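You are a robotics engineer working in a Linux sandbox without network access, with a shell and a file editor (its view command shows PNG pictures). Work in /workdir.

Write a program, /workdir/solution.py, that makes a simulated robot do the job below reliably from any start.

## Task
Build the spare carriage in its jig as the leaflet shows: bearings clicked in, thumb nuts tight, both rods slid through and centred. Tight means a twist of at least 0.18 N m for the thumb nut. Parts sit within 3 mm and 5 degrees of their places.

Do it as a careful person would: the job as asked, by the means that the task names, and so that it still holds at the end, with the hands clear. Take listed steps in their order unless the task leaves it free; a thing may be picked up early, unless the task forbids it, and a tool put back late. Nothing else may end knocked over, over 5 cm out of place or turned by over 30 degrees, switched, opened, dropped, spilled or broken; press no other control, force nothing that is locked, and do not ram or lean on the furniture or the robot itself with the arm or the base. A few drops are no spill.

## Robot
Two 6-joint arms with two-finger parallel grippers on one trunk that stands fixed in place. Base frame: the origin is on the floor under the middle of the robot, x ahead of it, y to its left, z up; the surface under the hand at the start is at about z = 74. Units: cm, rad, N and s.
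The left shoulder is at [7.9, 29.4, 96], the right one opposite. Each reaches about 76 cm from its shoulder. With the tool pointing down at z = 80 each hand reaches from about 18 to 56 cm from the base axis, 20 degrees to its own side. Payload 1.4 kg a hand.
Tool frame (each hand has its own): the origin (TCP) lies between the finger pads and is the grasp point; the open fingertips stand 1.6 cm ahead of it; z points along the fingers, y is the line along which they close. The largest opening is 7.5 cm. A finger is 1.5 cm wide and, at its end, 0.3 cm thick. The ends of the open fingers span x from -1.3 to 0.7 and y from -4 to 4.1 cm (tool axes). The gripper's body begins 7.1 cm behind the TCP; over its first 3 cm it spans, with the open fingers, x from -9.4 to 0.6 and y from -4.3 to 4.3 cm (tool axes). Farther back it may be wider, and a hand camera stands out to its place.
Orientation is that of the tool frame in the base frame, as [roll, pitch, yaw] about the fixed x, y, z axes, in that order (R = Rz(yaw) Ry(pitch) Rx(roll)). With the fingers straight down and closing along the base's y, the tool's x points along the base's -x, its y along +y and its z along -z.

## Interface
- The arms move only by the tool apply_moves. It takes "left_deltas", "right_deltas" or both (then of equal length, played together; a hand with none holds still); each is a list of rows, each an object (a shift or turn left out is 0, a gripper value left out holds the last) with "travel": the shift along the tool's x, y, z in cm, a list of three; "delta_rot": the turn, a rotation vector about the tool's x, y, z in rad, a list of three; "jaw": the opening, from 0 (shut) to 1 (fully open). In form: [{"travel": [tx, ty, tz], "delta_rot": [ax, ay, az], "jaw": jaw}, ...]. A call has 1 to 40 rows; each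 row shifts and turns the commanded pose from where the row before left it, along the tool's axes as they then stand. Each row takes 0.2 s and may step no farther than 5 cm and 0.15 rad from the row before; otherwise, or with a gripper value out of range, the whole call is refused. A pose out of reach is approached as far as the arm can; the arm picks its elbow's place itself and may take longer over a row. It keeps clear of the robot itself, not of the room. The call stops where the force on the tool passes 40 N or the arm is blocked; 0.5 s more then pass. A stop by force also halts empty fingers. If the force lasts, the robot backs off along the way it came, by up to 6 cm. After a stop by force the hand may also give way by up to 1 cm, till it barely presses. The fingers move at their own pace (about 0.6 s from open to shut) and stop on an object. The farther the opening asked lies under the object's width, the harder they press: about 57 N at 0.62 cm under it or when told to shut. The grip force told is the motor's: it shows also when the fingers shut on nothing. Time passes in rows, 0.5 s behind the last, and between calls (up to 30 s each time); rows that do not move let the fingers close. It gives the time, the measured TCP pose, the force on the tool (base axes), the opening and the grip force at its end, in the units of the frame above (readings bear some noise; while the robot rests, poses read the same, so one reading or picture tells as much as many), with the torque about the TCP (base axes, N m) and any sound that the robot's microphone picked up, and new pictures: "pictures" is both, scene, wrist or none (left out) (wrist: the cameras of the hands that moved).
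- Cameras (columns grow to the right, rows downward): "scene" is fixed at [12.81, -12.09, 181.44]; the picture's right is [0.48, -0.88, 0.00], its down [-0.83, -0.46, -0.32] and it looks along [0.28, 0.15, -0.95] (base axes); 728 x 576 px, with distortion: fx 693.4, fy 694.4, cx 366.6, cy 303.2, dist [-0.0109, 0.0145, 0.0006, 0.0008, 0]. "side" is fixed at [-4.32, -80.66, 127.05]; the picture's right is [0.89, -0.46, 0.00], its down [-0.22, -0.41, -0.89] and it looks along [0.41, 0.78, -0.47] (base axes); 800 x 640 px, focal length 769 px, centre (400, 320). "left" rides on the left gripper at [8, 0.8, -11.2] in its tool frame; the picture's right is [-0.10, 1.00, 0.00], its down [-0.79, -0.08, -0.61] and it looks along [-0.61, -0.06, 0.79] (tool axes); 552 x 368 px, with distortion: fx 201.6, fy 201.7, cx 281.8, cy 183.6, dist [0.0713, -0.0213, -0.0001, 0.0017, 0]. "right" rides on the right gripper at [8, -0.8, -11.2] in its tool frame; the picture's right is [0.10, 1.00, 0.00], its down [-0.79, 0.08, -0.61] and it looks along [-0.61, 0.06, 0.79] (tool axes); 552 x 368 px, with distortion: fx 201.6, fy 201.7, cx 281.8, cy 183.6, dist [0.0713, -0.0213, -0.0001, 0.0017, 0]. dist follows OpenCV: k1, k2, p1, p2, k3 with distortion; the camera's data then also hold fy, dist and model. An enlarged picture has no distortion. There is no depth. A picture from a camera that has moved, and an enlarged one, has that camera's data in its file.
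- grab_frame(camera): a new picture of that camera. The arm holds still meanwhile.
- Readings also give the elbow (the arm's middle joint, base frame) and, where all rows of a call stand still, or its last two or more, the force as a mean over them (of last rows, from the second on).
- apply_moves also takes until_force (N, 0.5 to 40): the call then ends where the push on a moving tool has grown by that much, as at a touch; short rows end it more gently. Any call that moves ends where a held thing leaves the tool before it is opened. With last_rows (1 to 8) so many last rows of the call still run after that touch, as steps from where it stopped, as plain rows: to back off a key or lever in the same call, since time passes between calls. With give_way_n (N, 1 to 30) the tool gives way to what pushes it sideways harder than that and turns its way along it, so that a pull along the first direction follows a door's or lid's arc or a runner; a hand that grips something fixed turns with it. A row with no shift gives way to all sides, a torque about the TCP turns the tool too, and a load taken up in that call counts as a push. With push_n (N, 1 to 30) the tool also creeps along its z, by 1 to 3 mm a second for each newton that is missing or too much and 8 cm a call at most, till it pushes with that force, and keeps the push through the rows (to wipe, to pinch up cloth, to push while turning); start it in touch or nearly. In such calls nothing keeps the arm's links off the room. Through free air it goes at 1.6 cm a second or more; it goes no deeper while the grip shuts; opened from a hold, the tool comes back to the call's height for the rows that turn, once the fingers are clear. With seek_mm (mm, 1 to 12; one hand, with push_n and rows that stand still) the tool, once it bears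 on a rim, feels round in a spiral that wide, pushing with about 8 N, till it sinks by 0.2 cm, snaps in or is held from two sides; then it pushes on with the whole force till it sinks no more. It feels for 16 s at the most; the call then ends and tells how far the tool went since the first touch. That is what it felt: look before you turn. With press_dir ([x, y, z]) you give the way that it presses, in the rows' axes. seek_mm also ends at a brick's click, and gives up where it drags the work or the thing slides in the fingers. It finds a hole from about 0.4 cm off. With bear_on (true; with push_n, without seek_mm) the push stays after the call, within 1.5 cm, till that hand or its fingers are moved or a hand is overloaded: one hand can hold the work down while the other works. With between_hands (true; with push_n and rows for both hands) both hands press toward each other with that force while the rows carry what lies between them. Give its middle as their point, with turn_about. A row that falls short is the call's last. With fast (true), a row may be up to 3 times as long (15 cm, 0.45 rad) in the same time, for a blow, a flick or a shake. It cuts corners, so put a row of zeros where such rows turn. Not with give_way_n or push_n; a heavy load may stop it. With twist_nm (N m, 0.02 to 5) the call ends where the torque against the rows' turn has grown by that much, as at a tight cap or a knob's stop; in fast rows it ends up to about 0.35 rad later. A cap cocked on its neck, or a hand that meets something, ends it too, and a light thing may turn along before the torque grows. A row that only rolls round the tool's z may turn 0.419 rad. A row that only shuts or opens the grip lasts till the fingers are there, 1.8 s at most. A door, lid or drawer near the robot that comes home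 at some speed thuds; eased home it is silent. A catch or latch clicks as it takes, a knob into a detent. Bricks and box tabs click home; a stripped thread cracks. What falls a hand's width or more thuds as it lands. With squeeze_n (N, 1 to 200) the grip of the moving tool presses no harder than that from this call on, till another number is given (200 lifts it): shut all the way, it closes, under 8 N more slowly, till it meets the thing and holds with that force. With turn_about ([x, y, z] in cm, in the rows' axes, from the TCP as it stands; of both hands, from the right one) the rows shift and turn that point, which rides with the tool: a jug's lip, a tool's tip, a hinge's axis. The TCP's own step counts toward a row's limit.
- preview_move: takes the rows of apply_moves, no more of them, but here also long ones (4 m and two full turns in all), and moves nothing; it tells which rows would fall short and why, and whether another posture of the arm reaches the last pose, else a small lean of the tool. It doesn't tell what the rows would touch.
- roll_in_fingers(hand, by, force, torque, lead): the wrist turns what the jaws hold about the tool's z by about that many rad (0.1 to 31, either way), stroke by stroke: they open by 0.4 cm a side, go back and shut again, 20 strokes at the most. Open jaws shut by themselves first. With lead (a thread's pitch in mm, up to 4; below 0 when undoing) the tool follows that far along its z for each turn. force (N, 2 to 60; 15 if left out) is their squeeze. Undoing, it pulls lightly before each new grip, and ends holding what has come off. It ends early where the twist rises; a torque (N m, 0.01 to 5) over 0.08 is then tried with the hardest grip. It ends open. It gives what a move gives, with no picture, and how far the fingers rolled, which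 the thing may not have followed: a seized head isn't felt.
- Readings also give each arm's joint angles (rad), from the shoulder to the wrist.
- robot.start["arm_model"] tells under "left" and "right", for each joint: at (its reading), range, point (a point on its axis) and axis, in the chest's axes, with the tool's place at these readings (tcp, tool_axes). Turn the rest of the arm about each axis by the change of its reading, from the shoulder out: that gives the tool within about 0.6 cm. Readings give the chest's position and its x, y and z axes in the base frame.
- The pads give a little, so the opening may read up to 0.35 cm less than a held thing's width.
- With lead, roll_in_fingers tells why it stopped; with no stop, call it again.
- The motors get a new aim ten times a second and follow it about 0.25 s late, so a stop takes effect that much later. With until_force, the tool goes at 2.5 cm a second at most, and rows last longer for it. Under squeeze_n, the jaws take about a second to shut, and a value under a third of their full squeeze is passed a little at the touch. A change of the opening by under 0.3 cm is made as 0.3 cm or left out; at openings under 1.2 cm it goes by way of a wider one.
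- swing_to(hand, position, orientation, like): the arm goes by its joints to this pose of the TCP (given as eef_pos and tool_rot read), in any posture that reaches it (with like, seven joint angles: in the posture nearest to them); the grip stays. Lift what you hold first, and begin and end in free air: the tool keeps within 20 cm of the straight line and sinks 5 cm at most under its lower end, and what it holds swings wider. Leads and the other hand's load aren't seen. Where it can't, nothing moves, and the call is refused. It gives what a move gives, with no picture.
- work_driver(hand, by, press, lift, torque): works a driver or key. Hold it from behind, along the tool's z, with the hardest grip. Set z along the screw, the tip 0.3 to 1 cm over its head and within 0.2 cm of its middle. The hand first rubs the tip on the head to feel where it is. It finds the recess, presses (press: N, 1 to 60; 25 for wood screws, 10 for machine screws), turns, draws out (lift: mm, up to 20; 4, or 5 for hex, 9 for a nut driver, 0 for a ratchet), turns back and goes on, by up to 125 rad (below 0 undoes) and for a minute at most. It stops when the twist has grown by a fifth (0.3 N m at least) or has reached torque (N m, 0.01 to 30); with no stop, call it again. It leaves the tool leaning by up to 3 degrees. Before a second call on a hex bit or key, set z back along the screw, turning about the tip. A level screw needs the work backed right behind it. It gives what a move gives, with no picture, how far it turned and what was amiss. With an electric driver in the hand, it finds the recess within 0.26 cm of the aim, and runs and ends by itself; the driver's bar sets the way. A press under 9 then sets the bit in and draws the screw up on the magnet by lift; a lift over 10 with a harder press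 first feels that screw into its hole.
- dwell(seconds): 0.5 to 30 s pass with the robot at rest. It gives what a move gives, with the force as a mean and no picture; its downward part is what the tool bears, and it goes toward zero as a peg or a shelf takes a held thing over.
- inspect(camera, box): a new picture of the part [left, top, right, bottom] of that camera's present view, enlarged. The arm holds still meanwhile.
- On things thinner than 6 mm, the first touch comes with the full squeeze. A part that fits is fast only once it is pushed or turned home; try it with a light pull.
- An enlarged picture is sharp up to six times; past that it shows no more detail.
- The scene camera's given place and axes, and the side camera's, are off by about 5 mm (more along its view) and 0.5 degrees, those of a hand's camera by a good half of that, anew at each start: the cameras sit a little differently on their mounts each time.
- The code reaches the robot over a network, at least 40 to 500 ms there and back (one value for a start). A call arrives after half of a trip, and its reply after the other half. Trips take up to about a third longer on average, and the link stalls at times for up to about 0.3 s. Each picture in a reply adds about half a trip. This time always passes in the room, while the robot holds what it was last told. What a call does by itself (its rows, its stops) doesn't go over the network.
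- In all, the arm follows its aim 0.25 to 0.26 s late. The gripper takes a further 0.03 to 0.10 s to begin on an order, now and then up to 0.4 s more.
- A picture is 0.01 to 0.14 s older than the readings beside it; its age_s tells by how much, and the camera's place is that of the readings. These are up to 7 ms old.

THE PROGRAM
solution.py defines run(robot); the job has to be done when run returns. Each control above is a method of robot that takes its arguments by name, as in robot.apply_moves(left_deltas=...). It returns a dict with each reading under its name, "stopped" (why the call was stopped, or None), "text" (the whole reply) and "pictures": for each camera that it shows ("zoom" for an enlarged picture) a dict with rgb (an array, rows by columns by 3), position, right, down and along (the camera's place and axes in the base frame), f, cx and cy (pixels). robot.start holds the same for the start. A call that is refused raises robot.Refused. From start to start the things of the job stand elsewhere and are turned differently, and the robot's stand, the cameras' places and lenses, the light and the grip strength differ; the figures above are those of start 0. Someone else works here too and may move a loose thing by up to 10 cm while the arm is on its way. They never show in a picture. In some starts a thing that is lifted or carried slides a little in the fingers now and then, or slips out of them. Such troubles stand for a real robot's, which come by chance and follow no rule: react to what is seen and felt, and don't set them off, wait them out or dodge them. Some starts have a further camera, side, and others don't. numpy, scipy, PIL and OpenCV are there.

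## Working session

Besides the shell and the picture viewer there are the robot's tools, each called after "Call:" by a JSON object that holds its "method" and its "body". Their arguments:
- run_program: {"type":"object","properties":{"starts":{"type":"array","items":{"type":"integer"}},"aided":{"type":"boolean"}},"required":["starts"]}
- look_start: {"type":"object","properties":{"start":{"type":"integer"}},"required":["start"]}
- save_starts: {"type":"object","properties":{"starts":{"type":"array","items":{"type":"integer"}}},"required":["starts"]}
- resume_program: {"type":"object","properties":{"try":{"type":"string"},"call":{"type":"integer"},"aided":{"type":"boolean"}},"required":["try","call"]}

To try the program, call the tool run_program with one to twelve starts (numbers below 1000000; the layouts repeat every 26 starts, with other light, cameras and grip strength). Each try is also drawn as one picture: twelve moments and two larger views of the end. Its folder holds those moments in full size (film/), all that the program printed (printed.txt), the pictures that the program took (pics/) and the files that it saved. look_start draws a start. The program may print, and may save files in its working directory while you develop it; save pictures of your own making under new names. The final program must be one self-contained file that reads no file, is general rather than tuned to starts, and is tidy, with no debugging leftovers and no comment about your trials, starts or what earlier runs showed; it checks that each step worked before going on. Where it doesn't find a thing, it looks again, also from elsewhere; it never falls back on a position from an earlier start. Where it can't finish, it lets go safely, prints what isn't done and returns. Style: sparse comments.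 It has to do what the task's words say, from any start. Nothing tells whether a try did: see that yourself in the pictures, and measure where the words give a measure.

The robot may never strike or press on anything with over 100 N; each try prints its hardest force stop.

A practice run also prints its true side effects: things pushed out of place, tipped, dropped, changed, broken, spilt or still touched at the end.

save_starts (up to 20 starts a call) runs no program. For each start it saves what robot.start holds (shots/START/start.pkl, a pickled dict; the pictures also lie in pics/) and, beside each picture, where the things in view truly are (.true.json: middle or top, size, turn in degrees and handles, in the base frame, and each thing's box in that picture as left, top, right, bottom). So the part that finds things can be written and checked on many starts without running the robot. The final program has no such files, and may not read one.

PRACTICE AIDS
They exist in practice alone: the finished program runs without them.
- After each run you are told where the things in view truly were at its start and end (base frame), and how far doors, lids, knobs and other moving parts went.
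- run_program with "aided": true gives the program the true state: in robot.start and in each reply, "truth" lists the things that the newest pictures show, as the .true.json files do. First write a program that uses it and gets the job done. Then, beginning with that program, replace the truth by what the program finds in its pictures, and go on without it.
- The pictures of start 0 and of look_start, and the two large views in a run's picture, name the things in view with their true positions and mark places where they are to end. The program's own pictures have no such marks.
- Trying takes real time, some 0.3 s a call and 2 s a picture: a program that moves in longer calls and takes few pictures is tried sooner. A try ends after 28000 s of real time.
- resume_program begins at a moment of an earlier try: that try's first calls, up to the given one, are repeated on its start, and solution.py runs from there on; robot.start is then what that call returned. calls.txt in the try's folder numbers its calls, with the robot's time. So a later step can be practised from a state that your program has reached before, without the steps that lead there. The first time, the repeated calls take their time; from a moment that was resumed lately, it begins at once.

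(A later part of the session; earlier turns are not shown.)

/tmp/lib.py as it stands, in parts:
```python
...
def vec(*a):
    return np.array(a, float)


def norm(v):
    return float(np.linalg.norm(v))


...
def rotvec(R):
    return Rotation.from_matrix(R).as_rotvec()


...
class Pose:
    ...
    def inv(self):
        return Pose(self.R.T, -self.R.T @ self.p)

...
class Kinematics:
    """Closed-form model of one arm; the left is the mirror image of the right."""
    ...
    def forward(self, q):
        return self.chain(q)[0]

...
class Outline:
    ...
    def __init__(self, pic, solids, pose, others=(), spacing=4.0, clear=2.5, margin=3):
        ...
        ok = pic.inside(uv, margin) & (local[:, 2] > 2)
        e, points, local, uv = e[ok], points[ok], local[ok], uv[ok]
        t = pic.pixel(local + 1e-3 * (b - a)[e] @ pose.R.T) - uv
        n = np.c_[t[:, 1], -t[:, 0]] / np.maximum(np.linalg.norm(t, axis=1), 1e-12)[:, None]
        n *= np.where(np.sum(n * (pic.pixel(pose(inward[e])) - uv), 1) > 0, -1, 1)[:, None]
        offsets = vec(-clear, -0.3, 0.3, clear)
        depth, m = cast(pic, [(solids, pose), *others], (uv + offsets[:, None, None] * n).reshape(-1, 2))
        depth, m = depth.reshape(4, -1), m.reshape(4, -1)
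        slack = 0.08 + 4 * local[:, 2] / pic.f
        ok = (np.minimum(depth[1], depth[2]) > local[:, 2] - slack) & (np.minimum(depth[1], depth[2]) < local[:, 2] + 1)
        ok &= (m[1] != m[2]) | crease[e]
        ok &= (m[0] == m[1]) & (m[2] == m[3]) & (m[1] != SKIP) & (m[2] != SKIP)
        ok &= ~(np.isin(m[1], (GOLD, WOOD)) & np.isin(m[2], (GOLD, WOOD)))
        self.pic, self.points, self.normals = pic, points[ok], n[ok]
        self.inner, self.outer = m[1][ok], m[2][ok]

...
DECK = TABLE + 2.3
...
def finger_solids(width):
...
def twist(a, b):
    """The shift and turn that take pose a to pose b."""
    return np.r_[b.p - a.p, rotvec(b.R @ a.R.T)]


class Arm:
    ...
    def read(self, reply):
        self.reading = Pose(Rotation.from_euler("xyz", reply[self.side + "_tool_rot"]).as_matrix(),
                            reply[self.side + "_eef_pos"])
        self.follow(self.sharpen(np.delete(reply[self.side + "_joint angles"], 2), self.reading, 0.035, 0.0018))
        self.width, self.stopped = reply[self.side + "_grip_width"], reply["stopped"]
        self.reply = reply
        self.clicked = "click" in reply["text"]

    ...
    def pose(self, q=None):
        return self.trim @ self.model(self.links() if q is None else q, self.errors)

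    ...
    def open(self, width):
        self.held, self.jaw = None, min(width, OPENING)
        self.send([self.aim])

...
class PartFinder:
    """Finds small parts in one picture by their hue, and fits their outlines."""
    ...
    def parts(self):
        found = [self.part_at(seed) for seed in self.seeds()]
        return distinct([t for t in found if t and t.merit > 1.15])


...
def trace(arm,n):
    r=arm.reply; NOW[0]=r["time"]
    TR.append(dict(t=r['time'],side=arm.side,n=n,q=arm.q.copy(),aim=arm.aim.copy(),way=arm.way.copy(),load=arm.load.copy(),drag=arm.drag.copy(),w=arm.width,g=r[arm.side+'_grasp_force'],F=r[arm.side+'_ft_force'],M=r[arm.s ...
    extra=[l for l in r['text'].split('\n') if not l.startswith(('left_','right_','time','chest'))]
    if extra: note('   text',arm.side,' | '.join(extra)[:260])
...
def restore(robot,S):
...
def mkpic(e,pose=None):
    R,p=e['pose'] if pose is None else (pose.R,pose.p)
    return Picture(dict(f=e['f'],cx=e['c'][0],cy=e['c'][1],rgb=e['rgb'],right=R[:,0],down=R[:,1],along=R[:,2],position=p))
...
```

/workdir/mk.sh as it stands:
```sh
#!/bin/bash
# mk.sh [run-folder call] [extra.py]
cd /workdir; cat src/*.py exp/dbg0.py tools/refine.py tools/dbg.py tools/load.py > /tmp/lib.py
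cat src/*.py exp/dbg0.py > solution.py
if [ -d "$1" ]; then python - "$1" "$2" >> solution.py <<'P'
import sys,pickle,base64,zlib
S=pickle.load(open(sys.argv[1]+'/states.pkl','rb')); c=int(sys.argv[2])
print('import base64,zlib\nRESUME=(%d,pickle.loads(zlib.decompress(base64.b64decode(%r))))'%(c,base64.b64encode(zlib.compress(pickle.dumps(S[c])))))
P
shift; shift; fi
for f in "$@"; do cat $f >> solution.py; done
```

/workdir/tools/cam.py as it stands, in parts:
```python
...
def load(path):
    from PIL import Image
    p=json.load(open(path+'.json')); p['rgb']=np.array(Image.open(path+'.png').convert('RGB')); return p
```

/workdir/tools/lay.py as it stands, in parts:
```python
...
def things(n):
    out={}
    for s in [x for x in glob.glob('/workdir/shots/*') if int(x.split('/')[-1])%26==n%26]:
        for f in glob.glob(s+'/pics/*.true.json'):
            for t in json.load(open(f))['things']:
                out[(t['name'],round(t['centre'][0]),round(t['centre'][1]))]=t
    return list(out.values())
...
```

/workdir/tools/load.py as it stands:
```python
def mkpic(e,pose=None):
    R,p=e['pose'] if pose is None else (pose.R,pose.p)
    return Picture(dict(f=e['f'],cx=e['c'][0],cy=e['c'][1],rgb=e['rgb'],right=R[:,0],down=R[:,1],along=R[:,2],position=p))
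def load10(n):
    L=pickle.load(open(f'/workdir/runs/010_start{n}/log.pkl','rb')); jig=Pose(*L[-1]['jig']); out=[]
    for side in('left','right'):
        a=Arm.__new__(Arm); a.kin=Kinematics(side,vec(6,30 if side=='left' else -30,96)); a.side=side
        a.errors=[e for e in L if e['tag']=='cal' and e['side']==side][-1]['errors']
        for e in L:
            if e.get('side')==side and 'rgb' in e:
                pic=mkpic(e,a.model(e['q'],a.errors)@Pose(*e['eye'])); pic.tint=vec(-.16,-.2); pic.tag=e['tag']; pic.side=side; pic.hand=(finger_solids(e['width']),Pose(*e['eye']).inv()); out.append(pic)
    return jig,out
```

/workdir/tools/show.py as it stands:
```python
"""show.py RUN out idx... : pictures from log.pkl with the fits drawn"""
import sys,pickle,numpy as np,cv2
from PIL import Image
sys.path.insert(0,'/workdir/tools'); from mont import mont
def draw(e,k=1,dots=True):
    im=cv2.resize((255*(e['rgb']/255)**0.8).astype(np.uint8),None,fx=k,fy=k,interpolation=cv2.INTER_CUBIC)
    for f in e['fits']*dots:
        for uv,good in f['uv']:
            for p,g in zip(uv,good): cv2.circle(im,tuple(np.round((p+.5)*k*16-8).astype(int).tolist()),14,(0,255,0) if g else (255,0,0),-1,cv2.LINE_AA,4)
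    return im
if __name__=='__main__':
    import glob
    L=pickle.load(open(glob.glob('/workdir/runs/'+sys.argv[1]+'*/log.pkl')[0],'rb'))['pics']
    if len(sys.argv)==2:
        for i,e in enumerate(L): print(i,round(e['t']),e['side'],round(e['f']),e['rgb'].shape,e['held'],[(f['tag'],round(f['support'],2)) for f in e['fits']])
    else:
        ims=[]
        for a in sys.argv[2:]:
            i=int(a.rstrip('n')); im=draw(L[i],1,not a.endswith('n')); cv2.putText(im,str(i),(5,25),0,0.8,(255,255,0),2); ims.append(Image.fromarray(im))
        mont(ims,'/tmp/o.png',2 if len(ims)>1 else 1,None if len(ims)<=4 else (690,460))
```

View /workdir/runs/011_start1074/film.png

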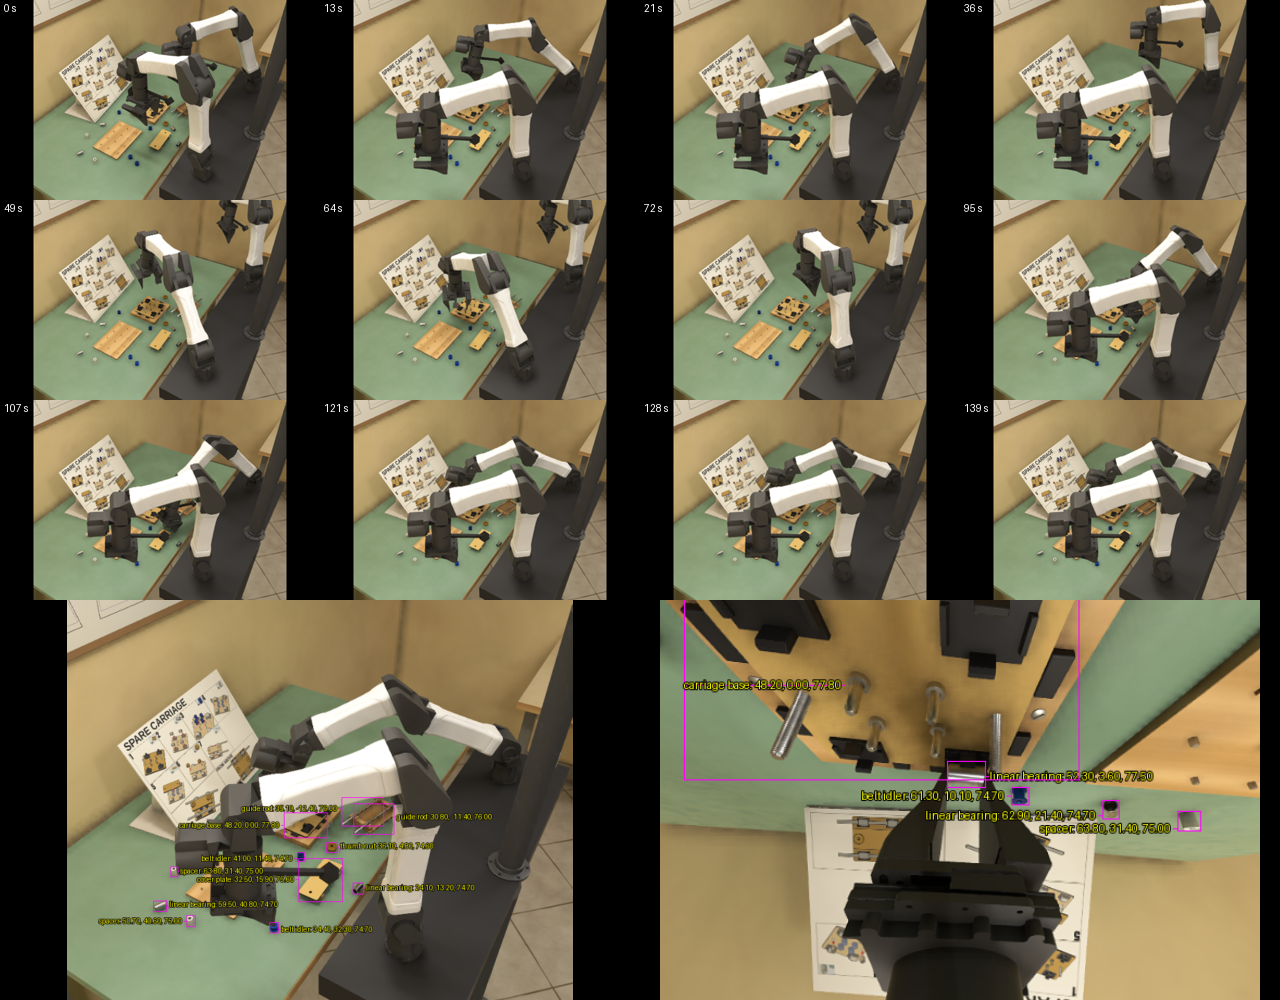

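```bash
cd /workdir && python tools/show.py 011_start1074 25 26 27 28 29 30; tail -12 runs/011_start1074/calls.txt | cut -c1-250; cat runs/011_start1074/printed.txt | head
```

```text
70 122.7 s inspect
71 124.0 s apply_moves
72 125.1 s apply_moves
73 126.2 s apply_moves
74 127.3 s apply_moves
75 128.3 s apply_moves
76 130.3 s apply_moves
77 131.9 s apply_moves
78 133.6 s apply_moves
79 135.4 s apply_moves
80 137.6 s apply_moves
81 138.4 s swing_to
```

View /tmp/o.png

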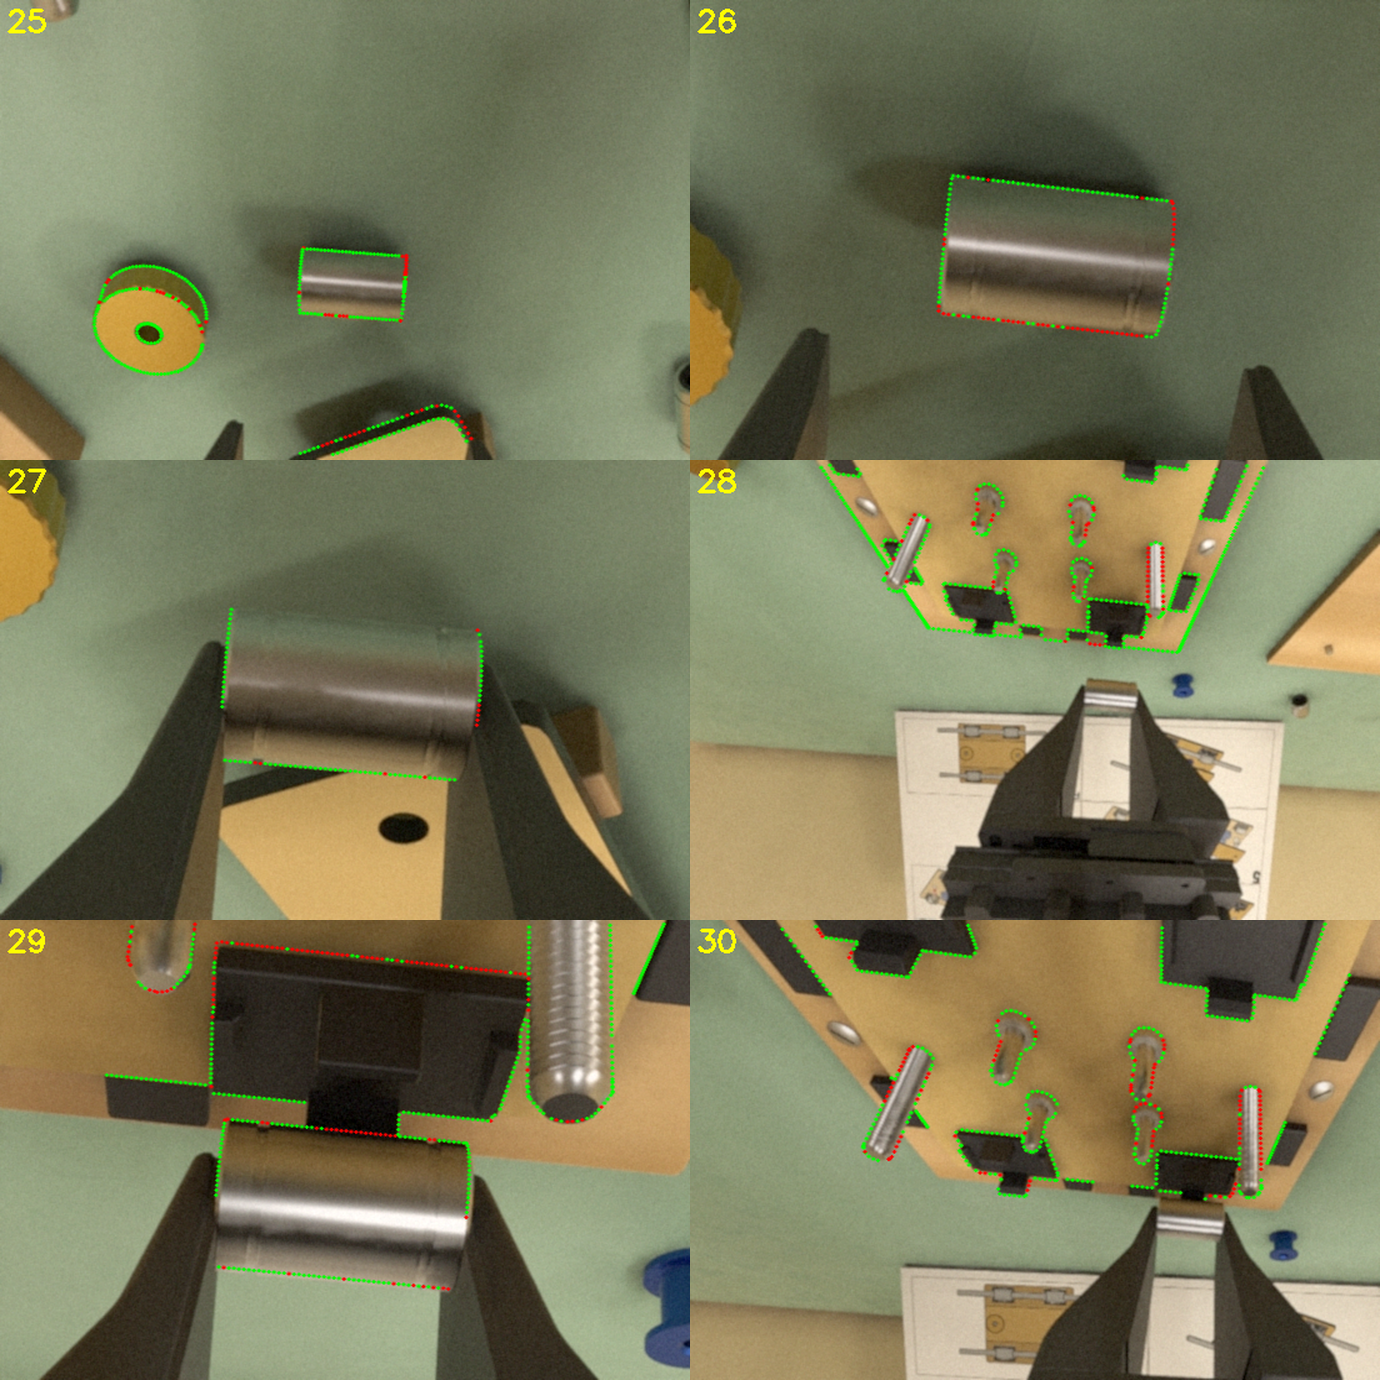

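```bash
cd /workdir && cat > tools/tr.py <<'E'
exec(open('/tmp/lib.py').read())
import sys,glob
L=pickle.load(open(glob.glob('/workdir/runs/'+sys.argv[1]+'*/log.pkl')[0],'rb'))['trace']
t0,t1=float(sys.argv[2]),float(sys.argv[3])
np.set_printoptions(precision=3,suppress=True,linewidth=250)
for e in L:
    if t0<=e['t']<=t1:
        k=Kinematics(e['side'],vec(6,30 if e['side']=='left' else -30,96))
        d=twist(k.forward(e['q']),k.forward(e['aim']))
        print('%.0f'%e['t'],e['n'],'lag',e['aim']-e['q'],'off',np.round(d[:3],1),np.round(norm(d[3:]),2),'p',np.round(e['p'],2),'F',e['F'],'M',e['M'],'w',e['w'])
E
python tools/tr.py 011_start1074 99 140; cat exp/e4.py | head -60
```

```text
99 3 lag [ 0.005  0.023  0.015 -0.021  0.011 -0.015] off [-0.3 -0.4 -1.3] 0.03 p [31.78  8.39 78.24] F [0.5, -0.1, 3.3] M [-0.07, 0.14, 0.02] w 4.2
101 2 lag [ 0.006  0.019  0.018 -0.028  0.01   0.014] off [-0.3 -0.2 -1.2] 0.02 p [31.61  8.33 77.53] F [0.9, 0.7, 2.5] M [-0.04, 0.12, 0.1] w 4.2
102 2 lag [ 0.007  0.019  0.016 -0.031  0.011  0.017] off [-0.3 -0.1 -1.1] 0.01 p [31.63  8.36 77.52] F [-0.1, -1.8, 2.6] M [-0.11, 0.07, 0.08] w 4.2
103 2 lag [ 0.008  0.019  0.017 -0.025  0.01   0.011] off [-0.4 -0.2 -1.1] 0.01 p [31.72  8.59 77.54] F [0.5, -0.6, 3.1] M [-0.06, 0.07, 0.09] w 4.2
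104 2 lag [ 0.007  0.019  0.005 -0.016  0.009  0.011] off [-0.3 -0.  -0.9] 0.01 p [31.47  8.3  77.19] F [1.2, 1.4, 2.1] M [-0.07, 0.06, 0.07] w 4.2
105 2 lag [ 0.008 -0.033  0.007 -0.025  0.012  0.011] off [0.3 0.9 1.3] 0.05 p [31.57  8.44 77.24] F [4.2, 4.4, -1.9] M [-0.1, 0.11, 0.08] w 4.2
107 4 lag [-0.005  0.025  0.004 -0.023 -0.012 -0.015] off [ 0.  -0.1 -1. ] 0.01 p [31.67  8.53 76.26] F [-1.1, 0.3, 3.0] M [-0.14, 0.03, -0.02] w 4.2
108 2 lag [-0.004  0.025  0.003 -0.02  -0.006 -0.014] off [ 0.  -0.2 -1.1] 0.01 p [31.77  8.66 76.25] F [-0.9, -0.2, 3.3] M [-0.12, 0.04, -0.09] w 4.2
109 2 lag [-0.004  0.025  0.011 -0.017 -0.007 -0.013] off [-0.2 -0.5 -1.3] 0.02 p [31.75  8.62 76.08] F [-0.7, 0.3, 3.3] M [-0.07, 0.08, -0.07] w 4.2
110 2 lag [-0.004  0.025  0.011 -0.017 -0.007 -0.013] off [-0.2 -0.5 -1.2] 0.02 p [31.74  8.62 76.07] F [-0.5, 0.8, 5.3] M [-0.17, 0.11, -0.07] w 2.34
112 5 lag [-0.003 -0.037 -0.015  0.021 -0.007 -0.011] off [0.5 0.6 1.9] 0.03 p [31.69  8.44 76.87] F [0.5, 0.6, -4.4] M [0.09, -0.07, -0.06] w 2.34
114 5 lag [-0.002 -0.036 -0.022  0.023 -0.006 -0.01 ] off [0.4 0.6 2. ] 0.04 p [31.56  8.18 80.35] F [-0.6, -1.0, -4.5] M [0.09, -0.06, -0.08] w 2.34
119 23 lag [-0.004  0.023 -0.023  0.026  0.013  0.009] off [ 0.  -0.5 -0.7] 0.03 p [52.66  5.11 82.53] F [-9.1, -7.3, 0.0] M [0.07, -0.01, 0.05] w 2.34
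121 3 lag [-0.004  0.022  0.004 -0.019 -0.011 -0.011] off [-0.  -0.1 -1.3] 0.02 p [52.64  5.01 80.1 ] F [-2.3, -1.6, 2.2] M [-0.08, 0.04, -0.07] w 2.34
122 2 lag [-0.004  0.017  0.008 -0.022 -0.013  0.016] off [-0.   0.1 -1.1] 0.02 p [52.67  5.03 79.6 ] F [-1.4, -1.0, 1.4] M [-0.15, 0.07, 0.0] w 2.34
124 2 lag [ 0.007  0.022 -0.028  0.037  0.015  0.014] off [-0.4 -0.1 -0.5] 0.03 p [52.54  5.35 79.61] F [-4.0, -5.1, 0.5] M [0.09, -0.06, 0.09] w 2.34
125 2 lag [ 0.007  0.022 -0.009  0.017  0.017  0.014] off [-0.4 -0.1 -1. ] 0.03 p [52.52  5.25 79.88] F [-10.3, -7.9, -0.1] M [0.1, -0.04, 0.07] w 2.34
126 2 lag [ 0.007  0.024 -0.018  0.017  0.015  0.009] off [-0.3 -0.  -0.9] 0.02 p [52.72  5.37 79.83] F [-8.0, -6.6, 0.6] M [0.12, -0.03, 0.04] w 2.34
127 2 lag [ 0.005  0.028 -0.016  0.027  0.011  0.008] off [-0.6 -0.3 -1.2] 0.04 p [52.69  5.4  79.82] F [-6.1, -6.1, -0.1] M [0.1, -0.05, 0.11] w 2.34
128 2 lag [ 0.005  0.03  -0.016  0.028  0.017  0.008] off [-0.5 -0.4 -1.3] 0.04 p [52.55  5.29 79.62] F [-6.2, -5.2, 0.4] M [0.11, -0.04, 0.07] w 2.34
130 6 lag [-0.005  0.026  0.013 -0.021 -0.018 -0.013] off [-0.3 -0.2 -1.7] 0.03 p [52.58  5.14 78.65] F [-3.0, -1.9, 2.4] M [-0.11, 0.04, -0.12] w 2.34
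132 5 lag [-0.003  0.013  0.021  0.036 -0.023 -0.009] off [-1.5 -0.9 -1.7] 0.08 p [52.5   5.11 78.42] F [2.6, 3.0, 3.8] M [0.02, -0.05, -0.04] w 2.34
134 5 lag [ 0.007  0.101  0.037  0.108 -0.032  0.013] off [-5.1 -3.  -6.8] 0.24 p [52.31  5.12 78.17] F [-4.9, -5.1, 11.8] M [0.04, -0.08, 0.1] w 2.34
135 5 lag [-0.005  0.087  0.069  0.12  -0.01   0.006] off [-5.4 -4.4 -6.9] 0.28 p [52.22  5.03 77.92] F [5.5, 5.2, 14.9] M [0.0, 0.16, 0.17] w 2.34
138 5 lag [-0.005  0.138  0.06   0.224 -0.024  0.002] off [-8.2 -6.3 -9.2] 0.42 p [52.43  5.17 78.38] F [-3.0, -1.6, 4.1] M [0.07, 0.01, 0.02] w 2.34
def run(robot):
    side='right'; K=Kinematics(side,[6,-30,96]); log=[]
    def mv(rows,**k): return robot.apply_moves(**{side+'_deltas':rows},**k)
    def swing(T): return robot.swing_to(hand=side,position=T.p.tolist(),orientation=Rotation.from_matrix(T.R).as_euler('xyz').tolist())
    still=lambda n,**k:[{'travel':[0,0,0],**k}]*n
    def zoom(cam,p,P,k):
        R=np.array([p['right'],p['down'],p['along']]); q=R@(np.array(P)-p['position']); u=p['f']*q[0]/q[2]+p['cx']; v=p['f']*q[1]/q[2]+p['cy']
        h,w=p['rgb'].shape[:2]; a=w/k/2; b=h/k/2
        u=min(max(u,a),w-a); v=min(max(v,b),h-b)
        return pic_of(robot.inspect(camera=cam,box=[int(u-a),int(v-b),int(u+a),int(v+b)]))
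    sp=robot.start['pictures']['side']; P=vec(42,-22,90); ray=unit(P-sp['position'])
    z=unit(-UP+ray*(ray@UP))
    for tag,R in [('y',np.c_[np.cross(ray,z),ray,z]),('x',np.c_[-ray,np.cross(z,-ray),z])]:
        T=Pose(R,P)
        try:
            swing(T); r=mv(still(4))
        except robot.Refused as e:
            print(tag,e); continue
        log.append(('grip'+tag,None,slim(r),[zoom('side',sp,T([-3,0,-7]),2.2),zoom('side',sp,T([-1,0,-1]),6)]))
        if tag=='x':
            r=mv(still(4,jaw=0.2)); log.append(('grip'+tag,None,slim(r),[zoom('side',sp,T([-1,0,-1]),6)]))
    # repeatability
    T=Pose(tool_axes(20*RAD,30*RAD),[53.2,-5,84]); swing(T); r=mv(still(4,jaw=1)); q=q0=K.inverse(T)[0]
    dq=np.linalg.solve(K.jacobian(q0),[0,0,-1,0,0,0]); print('descent',dq)
    D=vec(.009,.027,.015,.022,.013,.014); s=np.where(np.abs(dq)>0.004,np.sign(dq),1)
    rng=np.random.default_rng(0)
    for k in range(14):
        g=q0+(rng.uniform(-1,1,6)*0.003 if k>3 else 0)
        b=g-s*(2*D+0.012)-dq
        n=3 if k<9 else 6
        r=mv(qrows(K,[b,b,b]+[b+(g-b)*(i+1)/n for i in range(n)]+[g,g],q)); q=g
        log.append(('ilc',g,slim(r),[pic_of(robot.inspect(camera=side,box=[130,0,420,193]))]))
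    for w in (0,.1,.2,.35,.6):
        r=mv(still(4,jaw=w)); log.append(('jaw',w,slim(r),[pic_of(robot.inspect(camera=side,box=[190,130,374,253]))]))
    # stiffness
    T=Pose(tool_axes(11*RAD,35*RAD),[57,-20,80]); swing(T); r=mv(still(4,jaw=0)); q=K.inverse(T)[0]
    for zz in np.arange(78,73.9,-0.5):
        g=K.inverse(Pose(T.R,[57,-20,zz]))[0]; r=mv(qrows(K,[g,g,g],q)); q=g; log.append(('down',g,slim(r),None))
    g0=q.copy(); kp=vec(80,80,80,40,10,10)
    for F in [(0,0,-4),(0,0,-8),(0,0,-12),(0,0,-16),(0,0,-20),(0,0,-25),(0,4,-20),(0,-4,-20),(4,0,-20),(-4,0,-20),(0,0,-10),(0,0,0)]:
        g=g0+K.jacobian(g0)[:3].T@vec(*F)/100/kp
        r=mv(qrows(K,[(g+q)/2,g,g,g,g],q)); q=g; log.append(('press',g,slim(r),None))
    def probe(tag):
        r=mv([{'travel':(T.R.T@[0,0,2]).tolist()}]*3+still(2)); log.append((tag+' up',None,slim(r),None))
        r=mv([{'travel':(T.R.T@[0,0,-1]).tolist()}]*3+still(2)); log.append((tag+' dn',None,slim(r),None))
    probe('plain')
    down=(T.R.T@[0,0,-1])
    for tag,rows,kw in [('until',[{'travel':(down*.5).tolist()}]*24,dict(until_force=5)),
                        ('push',[{'travel':(down*1).tolist()}]*4+still(20),dict(push_n=15,press_dir=down.tolist())),
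                        ('seek',still(3),dict(push_n=12,press_dir=down.tolist(),seek_mm=4))]:
        swing(T); r=mv(still(3)); log.append((tag+' start',None,slim(r),None))
        if tag=='seek': mv([{'travel':(down*1).tolist()}]*4)
        r=mv(rows,**kw); log.append((tag,None,slim(r),None))
        r=mv(still(4)); log.append((tag+' after',None,slim(r),None))
        probe(tag)
    pickle.dump(log,open('log.pkl','wb'))
```

```bash
cd /workdir && ls runs; grep -l "'press'" runs/*/solution.py; cat > /tmp/a.py <<'E'
exec(open('/tmp/lib.py').read())
import glob
for f in sorted(glob.glob('runs/00*/solution.py')):
    if "'press'" not in open(f).read(): continue
    L=pickle.load(open(f.replace('solution.py','log.pkl'),'rb')); print(f)
    K=Kinematics('right',[6,-30,96])
    for e in L:
        if e[0] in('press','push','push after','seek','seek after','until'):
            r=e[2]; q=np.delete(r['right_joint angles'],2)
            print(e[0], None if e[1] is None else (np.round(e[1]-q,3), np.round(twist(K.forward(q),K.forward(e[1])),2)), r['right_eef_pos'], r['right_ft_force'], r['stopped'], [l for l in r['text'].split('\n') if not l.startswith(('left','right','chest','time'))])
E
python /tmp/a.py
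```

```text
003_start2
005_start2
006_start18
006_start2
007_start28
007_start54
008_start12
009_start12
010_start1040
010_start1041
010_start1042
010_start1043
010_start1044
010_start1045
010_start1046
010_start1047
010_start1048
010_start1049
010_start1050
010_start1051
011_start1066
011_start1074
runs/008_start12/solution.py
runs/009_start12/solution.py
runs/011_start1066/solution.py
runs/011_start1074/solution.pyTraceback (most recent call last):
  File "/tmp/a.py", line 5, in <module>
    L=pickle.load(open(f.replace('solution.py','log.pkl'),'rb')); print(f)
                  ~~~~^^^^^^^^^^^^^^^^^^^^^^^^^^^^^^^^^^^^^^^^^
FileNotFoundError: [Errno 2] No such file or directory: 'runs/008_start12/log.pkl'
```

```bash
cd /workdir && sed -i "s/'runs\/00\*/'runs\/009*/" /tmp/a.py && python /tmp/a.py; cat exp/e5.py | head -50
```

```text
runs/009_start12/solution.py
press (array([ 0.  ,  0.04,  0.02, -0.01, -0.01, -0.01]), array([-1.32,  0.02, -2.26, -0.  ,  0.04,  0.02])) [56.92, -20.27, 74.43] [0.1, -0.3, 8.3] None []
press (array([ 0.  ,  0.06,  0.03,  0.  , -0.01, -0.01]), array([-2.69, -0.24, -3.87, -0.01,  0.09,  0.02])) [56.88, -20.3, 74.39] [-2.3, -0.4, 13.0] None []
press (array([ 0.  ,  0.09,  0.04,  0.01, -0.01, -0.01]), array([-4.09, -0.51, -5.41, -0.02,  0.14,  0.02])) [56.8, -20.3, 74.34] [-3.6, -0.3, 17.7] None []
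press (array([ 0.  ,  0.12,  0.04,  0.04, -0.01, -0.01]), array([-5.49, -0.79, -6.81, -0.03,  0.2 ,  0.01])) [56.76, -20.29, 74.29] [-6.6, -1.9, 23.1] None []
press (array([ 0.  ,  0.14,  0.06,  0.05, -0.01, -0.01]), array([-7.07, -1.09, -8.25, -0.04,  0.24,  0.01])) [56.71, -20.3, 74.26] [-9.5, -0.8, 27.3] None []
press (array([-0.  ,  0.17,  0.07,  0.07, -0.01, -0.01]), array([-8.8 , -1.54, -9.41, -0.05,  0.3 ,  0.01])) [56.41, -20.34, 73.72] [-10.6, -2.8, 32.3] None []
press (array([ 0.02,  0.14,  0.05,  0.06, -0.07,  0.01]), array([-7.23,  0.99, -8.03,  0.02,  0.25,  0.05])) [56.69, -20.12, 74.25] [-11.2, -5.7, 27.7] None []
press (array([-0.02,  0.14,  0.05,  0.07,  0.04, -0.02]), array([-7.09, -3.09, -8.4 , -0.1 ,  0.25, -0.02])) [56.75, -20.69, 74.23] [-11.9, 0.9, 28.1] None []
press (array([ 0.  ,  0.13,  0.03,  0.04, -0.  , -0.01]), array([-5.45, -0.99, -7.24, -0.04,  0.2 ,  0.01])) [56.82, -20.52, 74.25] [-15.3, -2.7, 25.7] None []
press (array([ 0.01,  0.15,  0.07,  0.08, -0.02, -0.  ]), array([-8.6 , -1.09, -8.87, -0.04,  0.29,  0.02])) [56.53, -20.26, 74.0] [-8.5, -1.8, 28.4] None []
press (array([-0.  ,  0.08,  0.02,  0.04, -0.01, -0.01]), array([-3.37, -0.47, -4.54, -0.02,  0.13,  0.01])) [56.85, -20.24, 74.32] [-11.2, -1.8, 17.0] None []
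press (array([-0.  ,  0.01, -0.02,  0.01, -0.01, -0.01]), array([ 0.07,  0.2 , -0.35,  0.01,  0.01,  0.01])) [56.99, -20.21, 74.39] [-7.3, -0.7, 5.2] None []
until None [57.5, -20.17, 74.42] [-1.8, 0.2, 2.1] stopped in row 17 (right hand): the force on the tool changed by as much as was asked; the commanded pose now lies on the row's line, as far along as the tool got ["stopped in row 17 (right hand): the force on the tool changed by as much as was asked; the commanded pose now lies on the row's line, as far along as the tool got"]
push None [57.34, -20.13, 74.36] [-11.4, -2.3, 19.0] None []
push after None [57.34, -20.13, 74.36] [-11.6, -2.2, 17.6] None []
seek None [57.63, -20.31, 74.38] [-4.6, -0.6, 12.4] None ['the right tool went since the first touch: [0.01, -0.01, 0.0]']
seek after None [57.63, -20.31, 74.38] [-3.7, -0.2, 11.6] None []
def run(robot):
    log=[]
    try: main(robot,log)
    finally: pickle.dump(log,open('log.pkl','wb'))
def main(robot,log):
    arms=[Arm(robot,s) for s in('right','left')]
    def keep(tag,a,pic,**k):
        log.append(dict(tag=tag,side=a.side,q=a.q.copy(),way=a.way.copy(),aim=a.aim.copy(),width=a.width,eye=(a.eye.R,a.eye.p),rgb=pic.rgb.astype(np.uint8),f=pic.f,c=pic.c,pose=(pic.pose.R,pic.pose.p),errors=a.errors.copy(),**k))
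    def go(a,T,jaw=None):
        q,room=a.solve(T)
        if room<0.3: return False
        a.glide(a.sweep(a.q,q),jaw); e=twist(T,a.pose()); log.append(dict(tag='go',side=a.side,e=e,drag=a.drag.copy(),way=a.way.copy(),lag=a.aim-a.q)); return True
    jig=None
    for a in arms:
        ok=a.find_fingers(); print(a.side,ok,(a.mount.inv()@a.eye).p)
    def sight(a,pic,tag):
        pose,H,S=a.expect(jig); others=[a.fingers()]
        sd=math.sqrt(max(np.linalg.eigvalsh(S[:2,:2])))
        span=int(np.clip(pic.f/pose.p[2]*(2.5*sd+.6),12,120))
        p=slide(pic,JIG,pose,others,span,turns=np.arange(-2,3)*0.035 if sd>1 else (0.,))
        fit=Fit([pic],JIG,p,np.linalg.inv(4*S+np.linalg.inv(stiffness(.5,.015))),others,prior=pose,reaches=(10,7,4,2.5))
        d=twist(pose,fit.pose); good=fit.support>.6 and fit.count>60
        print(a.side,tag,'sd %.2f sup %.2f n %d'%(sd,fit.support,fit.count),np.round(d[:3],2),np.round(d[3:]/RAD,1))
        keep(tag,a,pic,fit=(fit.pose.R,fit.pose.p,fit.information,fit.support,fit.count))
        if good: a.learn(jig,fit)
    ring_=lambda:jig(ring(11.5,-1,8))
    for a in arms:
        y=22 if a.side=='left' else -15
        go(a,Pose(tool_axes(0,0),[36,y,101]),0)
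        for box in([20,0,296,184],[256,0,532,184]): keep('near',a,a.look(box))
        go(a,Pose(tool_axes(0,15*RAD),[50,y,101]))
        for box in([20,0,296,184],[256,0,532,184]): keep('far',a,a.look(box))
        if jig is None:
            go(a,Pose(tool_axes(0,10*RAD),[44,-10,98]))
            pic=a.look([115,0,437,215]); fit=find_jig(pic,[a.fingers()]); keep('jig',a,pic)
            W=pic.pose@fit.pose; print('jig',fit.support,fit.count,W.p,rotvec(W.R)/RAD)
            jig=Pose(rot(wrap(math.atan2(W.R[1,0],W.R[0,0]),math.pi)*UP),vec(*W.p[:2],DECK))
            if (W.R.T@jig.R)[0,0]<0: fit.pose=fit.pose@Pose(rot(math.pi*UP))
            a.learn(jig,fit)
        else: sight(a,a.look(a.box(ring_())),'first')
        rng=np.random.default_rng(int(abs(robot.start['left_eef_pos'][0])*100)); n=0
        for _ in range(200):
            yaw=rng.uniform(-60,60)*RAD-a.sign*0.4; tilt=rng.uniform(0,45)*RAD; h=rng.uniform(8,16)
            p=jig.p+h*UP+level(yaw)*(h*math.tan(tilt*.5)*-1+rng.uniform(-3,2))+[0,a.sign*rng.uniform(0,8 if a.sign<0 else 18),0]
            if go(a,Pose(tool_axes(yaw,tilt),p)):
                sight(a,a.look(a.box(ring_())),'cal'); n+=1
                if n==7: break
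        print(a.errors, a.drag[[0,2]])
        a.glide(a.sweep(a.q,a.solve(Pose(tool_axes(0,0),[30,a.sign*30,101]))[0]))
    log.append(dict(tag='world',jig=(jig.R,jig.p)))
```

```bash
cd /workdir && sed -i 's/slack = 0.08 + 4 \* local/slack = 0.2 + 4 * local/' src/b_vision.py && python - <<'E'
import re
s=open('exp/dbg0.py').read()
s=s.replace("if not l.startswith(('left_','right_','time','chest'))]","if not l.startswith(('left_','right_','time','chest')) and 'joints allow' not in l]")
open('exp/dbg0.py','w').write(s)
E
cat >> tools/load.py <<'E'
def loadrun(name,call=None):
    import glob
    d=glob.glob('/workdir/runs/'+name+'*')[0]
    L=pickle.load(open(d+'/log.pkl','rb')); pics=[]
    for i,e in enumerate(L['pics']):
        pic=mkpic(e); pic.tint=e['tint']; pic.links=e['links']; pic.side=e['side']; pic.eye=Pose(*e['eye']); pic.hand=(finger_solids(e['width']),pic.eye.inv()); pic.e=e; pic.n=i; pics.append(pic)
    PICS[:]=[dict(fits=[]) for _ in pics]
    S=pickle.load(open(d+'/states.pkl','rb'))
    job,extra=restore(None,S[call or min(S)])
    return job,pics,L
E
./mk.sh; cat tools/lay.py; cat > /tmp/a.py <<'E'
exec(open('/tmp/lib.py').read())
exec(open('tools/lay.py').read())
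for name,n in (('011_start1074',1074),('011_start1066',1066)):
    job,pics,L=loadrun(name)
    T=things(n%26)
    print(job.jig.p, [ (a.side,np.round(a.errors,3)) for a in job.arms])
    print(T if n==1074 else '')
    break
E
python /tmp/a.py
```

```text
import json,glob,sys,numpy as np,cv2
def things(n):
    out={}
    for s in [x for x in glob.glob('/workdir/shots/*') if int(x.split('/')[-1])%26==n%26]:
        for f in glob.glob(s+'/pics/*.true.json'):
            for t in json.load(open(f))['things']:
                out[(t['name'],round(t['centre'][0]),round(t['centre'][1]))]=t
    return list(out.values())
COL={'belt idler':(30,60,220),'spacer':(255,255,255),'guide rod':(160,160,160),'cover plate':(230,190,60),'linear bearing':(90,90,90),'thumb nut':(200,110,0),'parts board':(190,150,110)}
def draw(n,k=4):
    im=np.full((70*k,110*k,3),(120,170,120),np.uint8)
    P=lambda p:(int((55-p[1])*k),int((88-p[0])*k))
    for x in range(20,90,10): cv2.line(im,P((x,55)),P((x,-55)),(110,155,110),1)
    for y in range(-50,60,10): cv2.line(im,P((18,y)),P((88,y)),(110,155,110) if y else (90,120,90),1)
    for t in sorted(things(n),key=lambda t:-t['size'][0]*t['size'][1]):
        a=np.radians(t['yaw']); c=np.array(t['centre'][:2]); u=np.array([np.cos(a),np.sin(a)]); v=np.array([-u[1],u[0]])
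        pts=np.array([P(c+sx*u*t['size'][0]/2+sy*v*t['size'][1]/2) for sx,sy in((1,1),(1,-1),(-1,-1),(-1,1))])
        if t['name'] in COL: cv2.fillPoly(im,[pts],COL[t['name']])
        else: cv2.polylines(im,[pts],True,(150,0,150),1)
    cv2.putText(im,str(n),(5,20),0,.7,(0,0,0),2)
    return im
if __name__=='__main__':
    from PIL import Image
    sys.path.insert(0,'/workdir/tools'); from mont import mont
    mont([Image.fromarray(draw(int(n))) for n in sys.argv[1:]],'/workdir/pics/lay.png',4)Traceback (most recent call last):
  File "/tmp/a.py", line 2, in <module>
    exec(open('tools/lay.py').read())
    ~~~~^^^^^^^^^^^^^^^^^^^^^^^^^^^^^
  File "<string>", line 25, in <module>
  File "/workdir/tools/mont.py", line 5, in mont
    w,h=size or ims[0].size
                ~~~^^^
IndexError: list index out of range
```

```bash
cd /workdir && cat > /tmp/a.py <<'E'
exec(open('/tmp/lib.py').read())
import sys; sys.path.insert(0,'tools'); from lay import things
for name,n in (('011_start1074',1074),('011_start1066',1066)):
    job,pics,L=loadrun(name)
    T=things(n%26); J=[t for t in T if t['name']=='carriage base'][0]
    print(job.jig.p,J['centre'],J['yaw'],rotvec(job.jig.R)*57.3)
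    for a in job.arms: print(a.side,np.round(a.errors,3).tolist())
    C=np.array([t['centre'] for t in T]); toT=Pose(p=[*J['centre'][:2],DECK])@job.jig.inv()
    for i in list(range(8,14))+list(range(19,25)):
        p=pics[i]; out=[]
        for t in PartFinder(p,job.things,job.table,0.8).parts():
            w=toT(t.pose.p); k=np.linalg.norm((C-w)[:,:2],axis=1).argmin(); out.append('%s@%d,%d:%s'%(t.kind.name[:3],*C[k,:2],np.round((w-C[k])[:2],1)))
        print(i,p.side,np.round(p.links,2),*out)
E
python /tmp/a.py
```

```text
Traceback (most recent call last):
  File "/tmp/a.py", line 5, in <module>
    T=things(n%26); J=[t for t in T if t['name']=='carriage base'][0]
                      ~~~~~~~~~~~~~~~~~~~~~~~~~~~~~~~~~~~~~~~~~~~~^^^
IndexError: list index out of range
```

```bash
cd /workdir && cat > /tmp/a.py <<'E'
exec(open('/tmp/lib.py').read())
import sys; sys.path.insert(0,'tools'); from lay import things
for name,n,c in (('011_start1074',1074,(48.2,0)),('011_start1066',1066,None)):
    job,pics,L=loadrun(name)
    T=things(n%26); print(sorted(set(t['name'] for t in T)))
    J=[t for t in T if 'jig' in t['name'] or 'carriage' in t['name']]; print([(t['name'],t['centre'],t['yaw']) for t in J]); c=c or J[0]['centre'][:2]
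    print(job.jig.p,rotvec(job.jig.R)*57.3)
    for a in job.arms: print(a.side,np.round(a.errors,3).tolist())
    C=np.array([t['centre'] for t in T]); toT=Pose(p=[*c,DECK])@job.jig.inv()
    for i in list(range(8,14))+list(range(19,25)):
        p=pics[i]; out=[]
        for t in PartFinder(p,job.things,job.table,0.8).parts():
            w=toT(t.pose.p); k=np.linalg.norm((C-w)[:,:2],axis=1).argmin(); out.append('%s@%d,%d:%s'%(t.kind.name[:3],*C[k,:2],np.round((w-C[k])[:2],1)))
        print(i,p.side,np.round(p.links,2),*out)
E
python /tmp/a.py
```

```text
['belt idler', 'cover plate', 'guide rod', 'linear bearing', 'rod rest', 'spacer', 'thumb nut']
[]
[48.55  1.69 76.3 ] [ 0.    0.   -1.94]
right [-0.026, -0.015, -0.003, 0.047, 0.053, -0.036, -0.006, -0.003, -0.017, -0.001, 0.282, 3.699, -0.254]
left [0.019, -0.012, -0.0, 0.016, -0.015, -0.005, -0.007, -0.003, -0.018, 0.001, 1.582, 3.023, -0.191]
8 right [0.12 0.7  0.71 1.33 1.52 0.04]
9 right [0.12 0.7  0.71 1.33 1.52 0.04] idl@61,10:[-0.  -0.5] spa@63,31:[-0.2 -0.8] bea@62,21:[-0.2 -0.5]
10 right [0.53 0.18 1.53 1.39 1.51 0.28] nut@46,-13:[-0.  0.]
11 right [0.53 0.18 1.53 1.39 1.51 0.28] bea@31,5:[0.1 0. ] bea@24,13:[-0. -0.] nut@36,4:[-0.4 -0.6] idl@41,11:[-0.4 -0.3] nut@46,-13:[-0.7  0.3]
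12 right [-0.28  0.1   1.64  1.36  1.52 -0.27]
13 right [-0.28  0.1   1.64  1.36  1.52 -0.27] nut@36,4:[-0.3 -0.9] idl@41,11:[-0.4 -0.9] nut@46,-13:[-0.3 -0.5] bea@31,5:[-0.3 -1.4]
19 left [0.23 0.68 0.73 1.37 1.64 0.16] idl@61,10:[-0.2  0.7] nut@46,-13:[-0.3  1.5] bea@62,21:[-0.2  0.7]
20 left [0.23 0.68 0.73 1.37 1.64 0.16] spa@63,31:[-0.2  0.6] bea@62,21:[-0.3  0.6] bea@59,40:[-0.   0.6]
21 left [0.68 0.29 1.4  1.43 1.59 0.44] nut@36,4:[-0.1 -0.1] bea@31,5:[-0.1 -0.2] bea@24,13:[-0.7 -0.3]
22 left [0.68 0.29 1.4  1.43 1.59 0.44] idl@34,32:[ 0.  -0.2] idl@38,30:[ 0.  -0.2] idl@41,11:[-0.  -0.1] nut@36,4:[-0.1 -0.1] spa@50,40:[ 0.1 -0.3] bea@59,40:[ 0.  -0.5] bea@31,5:[-0.1 -0. ] bea@24,13:[-0.1  0. ]
23 left [-0.09 -0.01  1.75  1.38  1.59 -0.08] idl@41,11:[-0.6  0.8] idl@34,32:[-0.3  0.6] idl@38,30:[-0.3  0.6] nut@36,4:[-0.7  1. ] bea@31,5:[-0.5  1. ] bea@24,13:[-0.3  0.8] nut@46,-13:[-2.1  2.9]
24 left [-0.09 -0.01  1.75  1.38  1.59 -0.08] idl@34,32:[-0.3  0.6] idl@38,30:[-0.3  0.5]
['belt idler', 'cover plate', 'guide rod', 'linear bearing', 'parts board', 'plate rest', 'spacer', 'thumb nut']
[]Traceback (most recent call last):
  File "/tmp/a.py", line 6, in <module>
    J=[t for t in T if 'jig' in t['name'] or 'carriage' in t['name']]; print([(t['name'],t['centre'],t['yaw']) for t in J]); c=c or J[0]['centre'][:2]
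                                                                                                                                    ~^^^
IndexError: list index out of range
```

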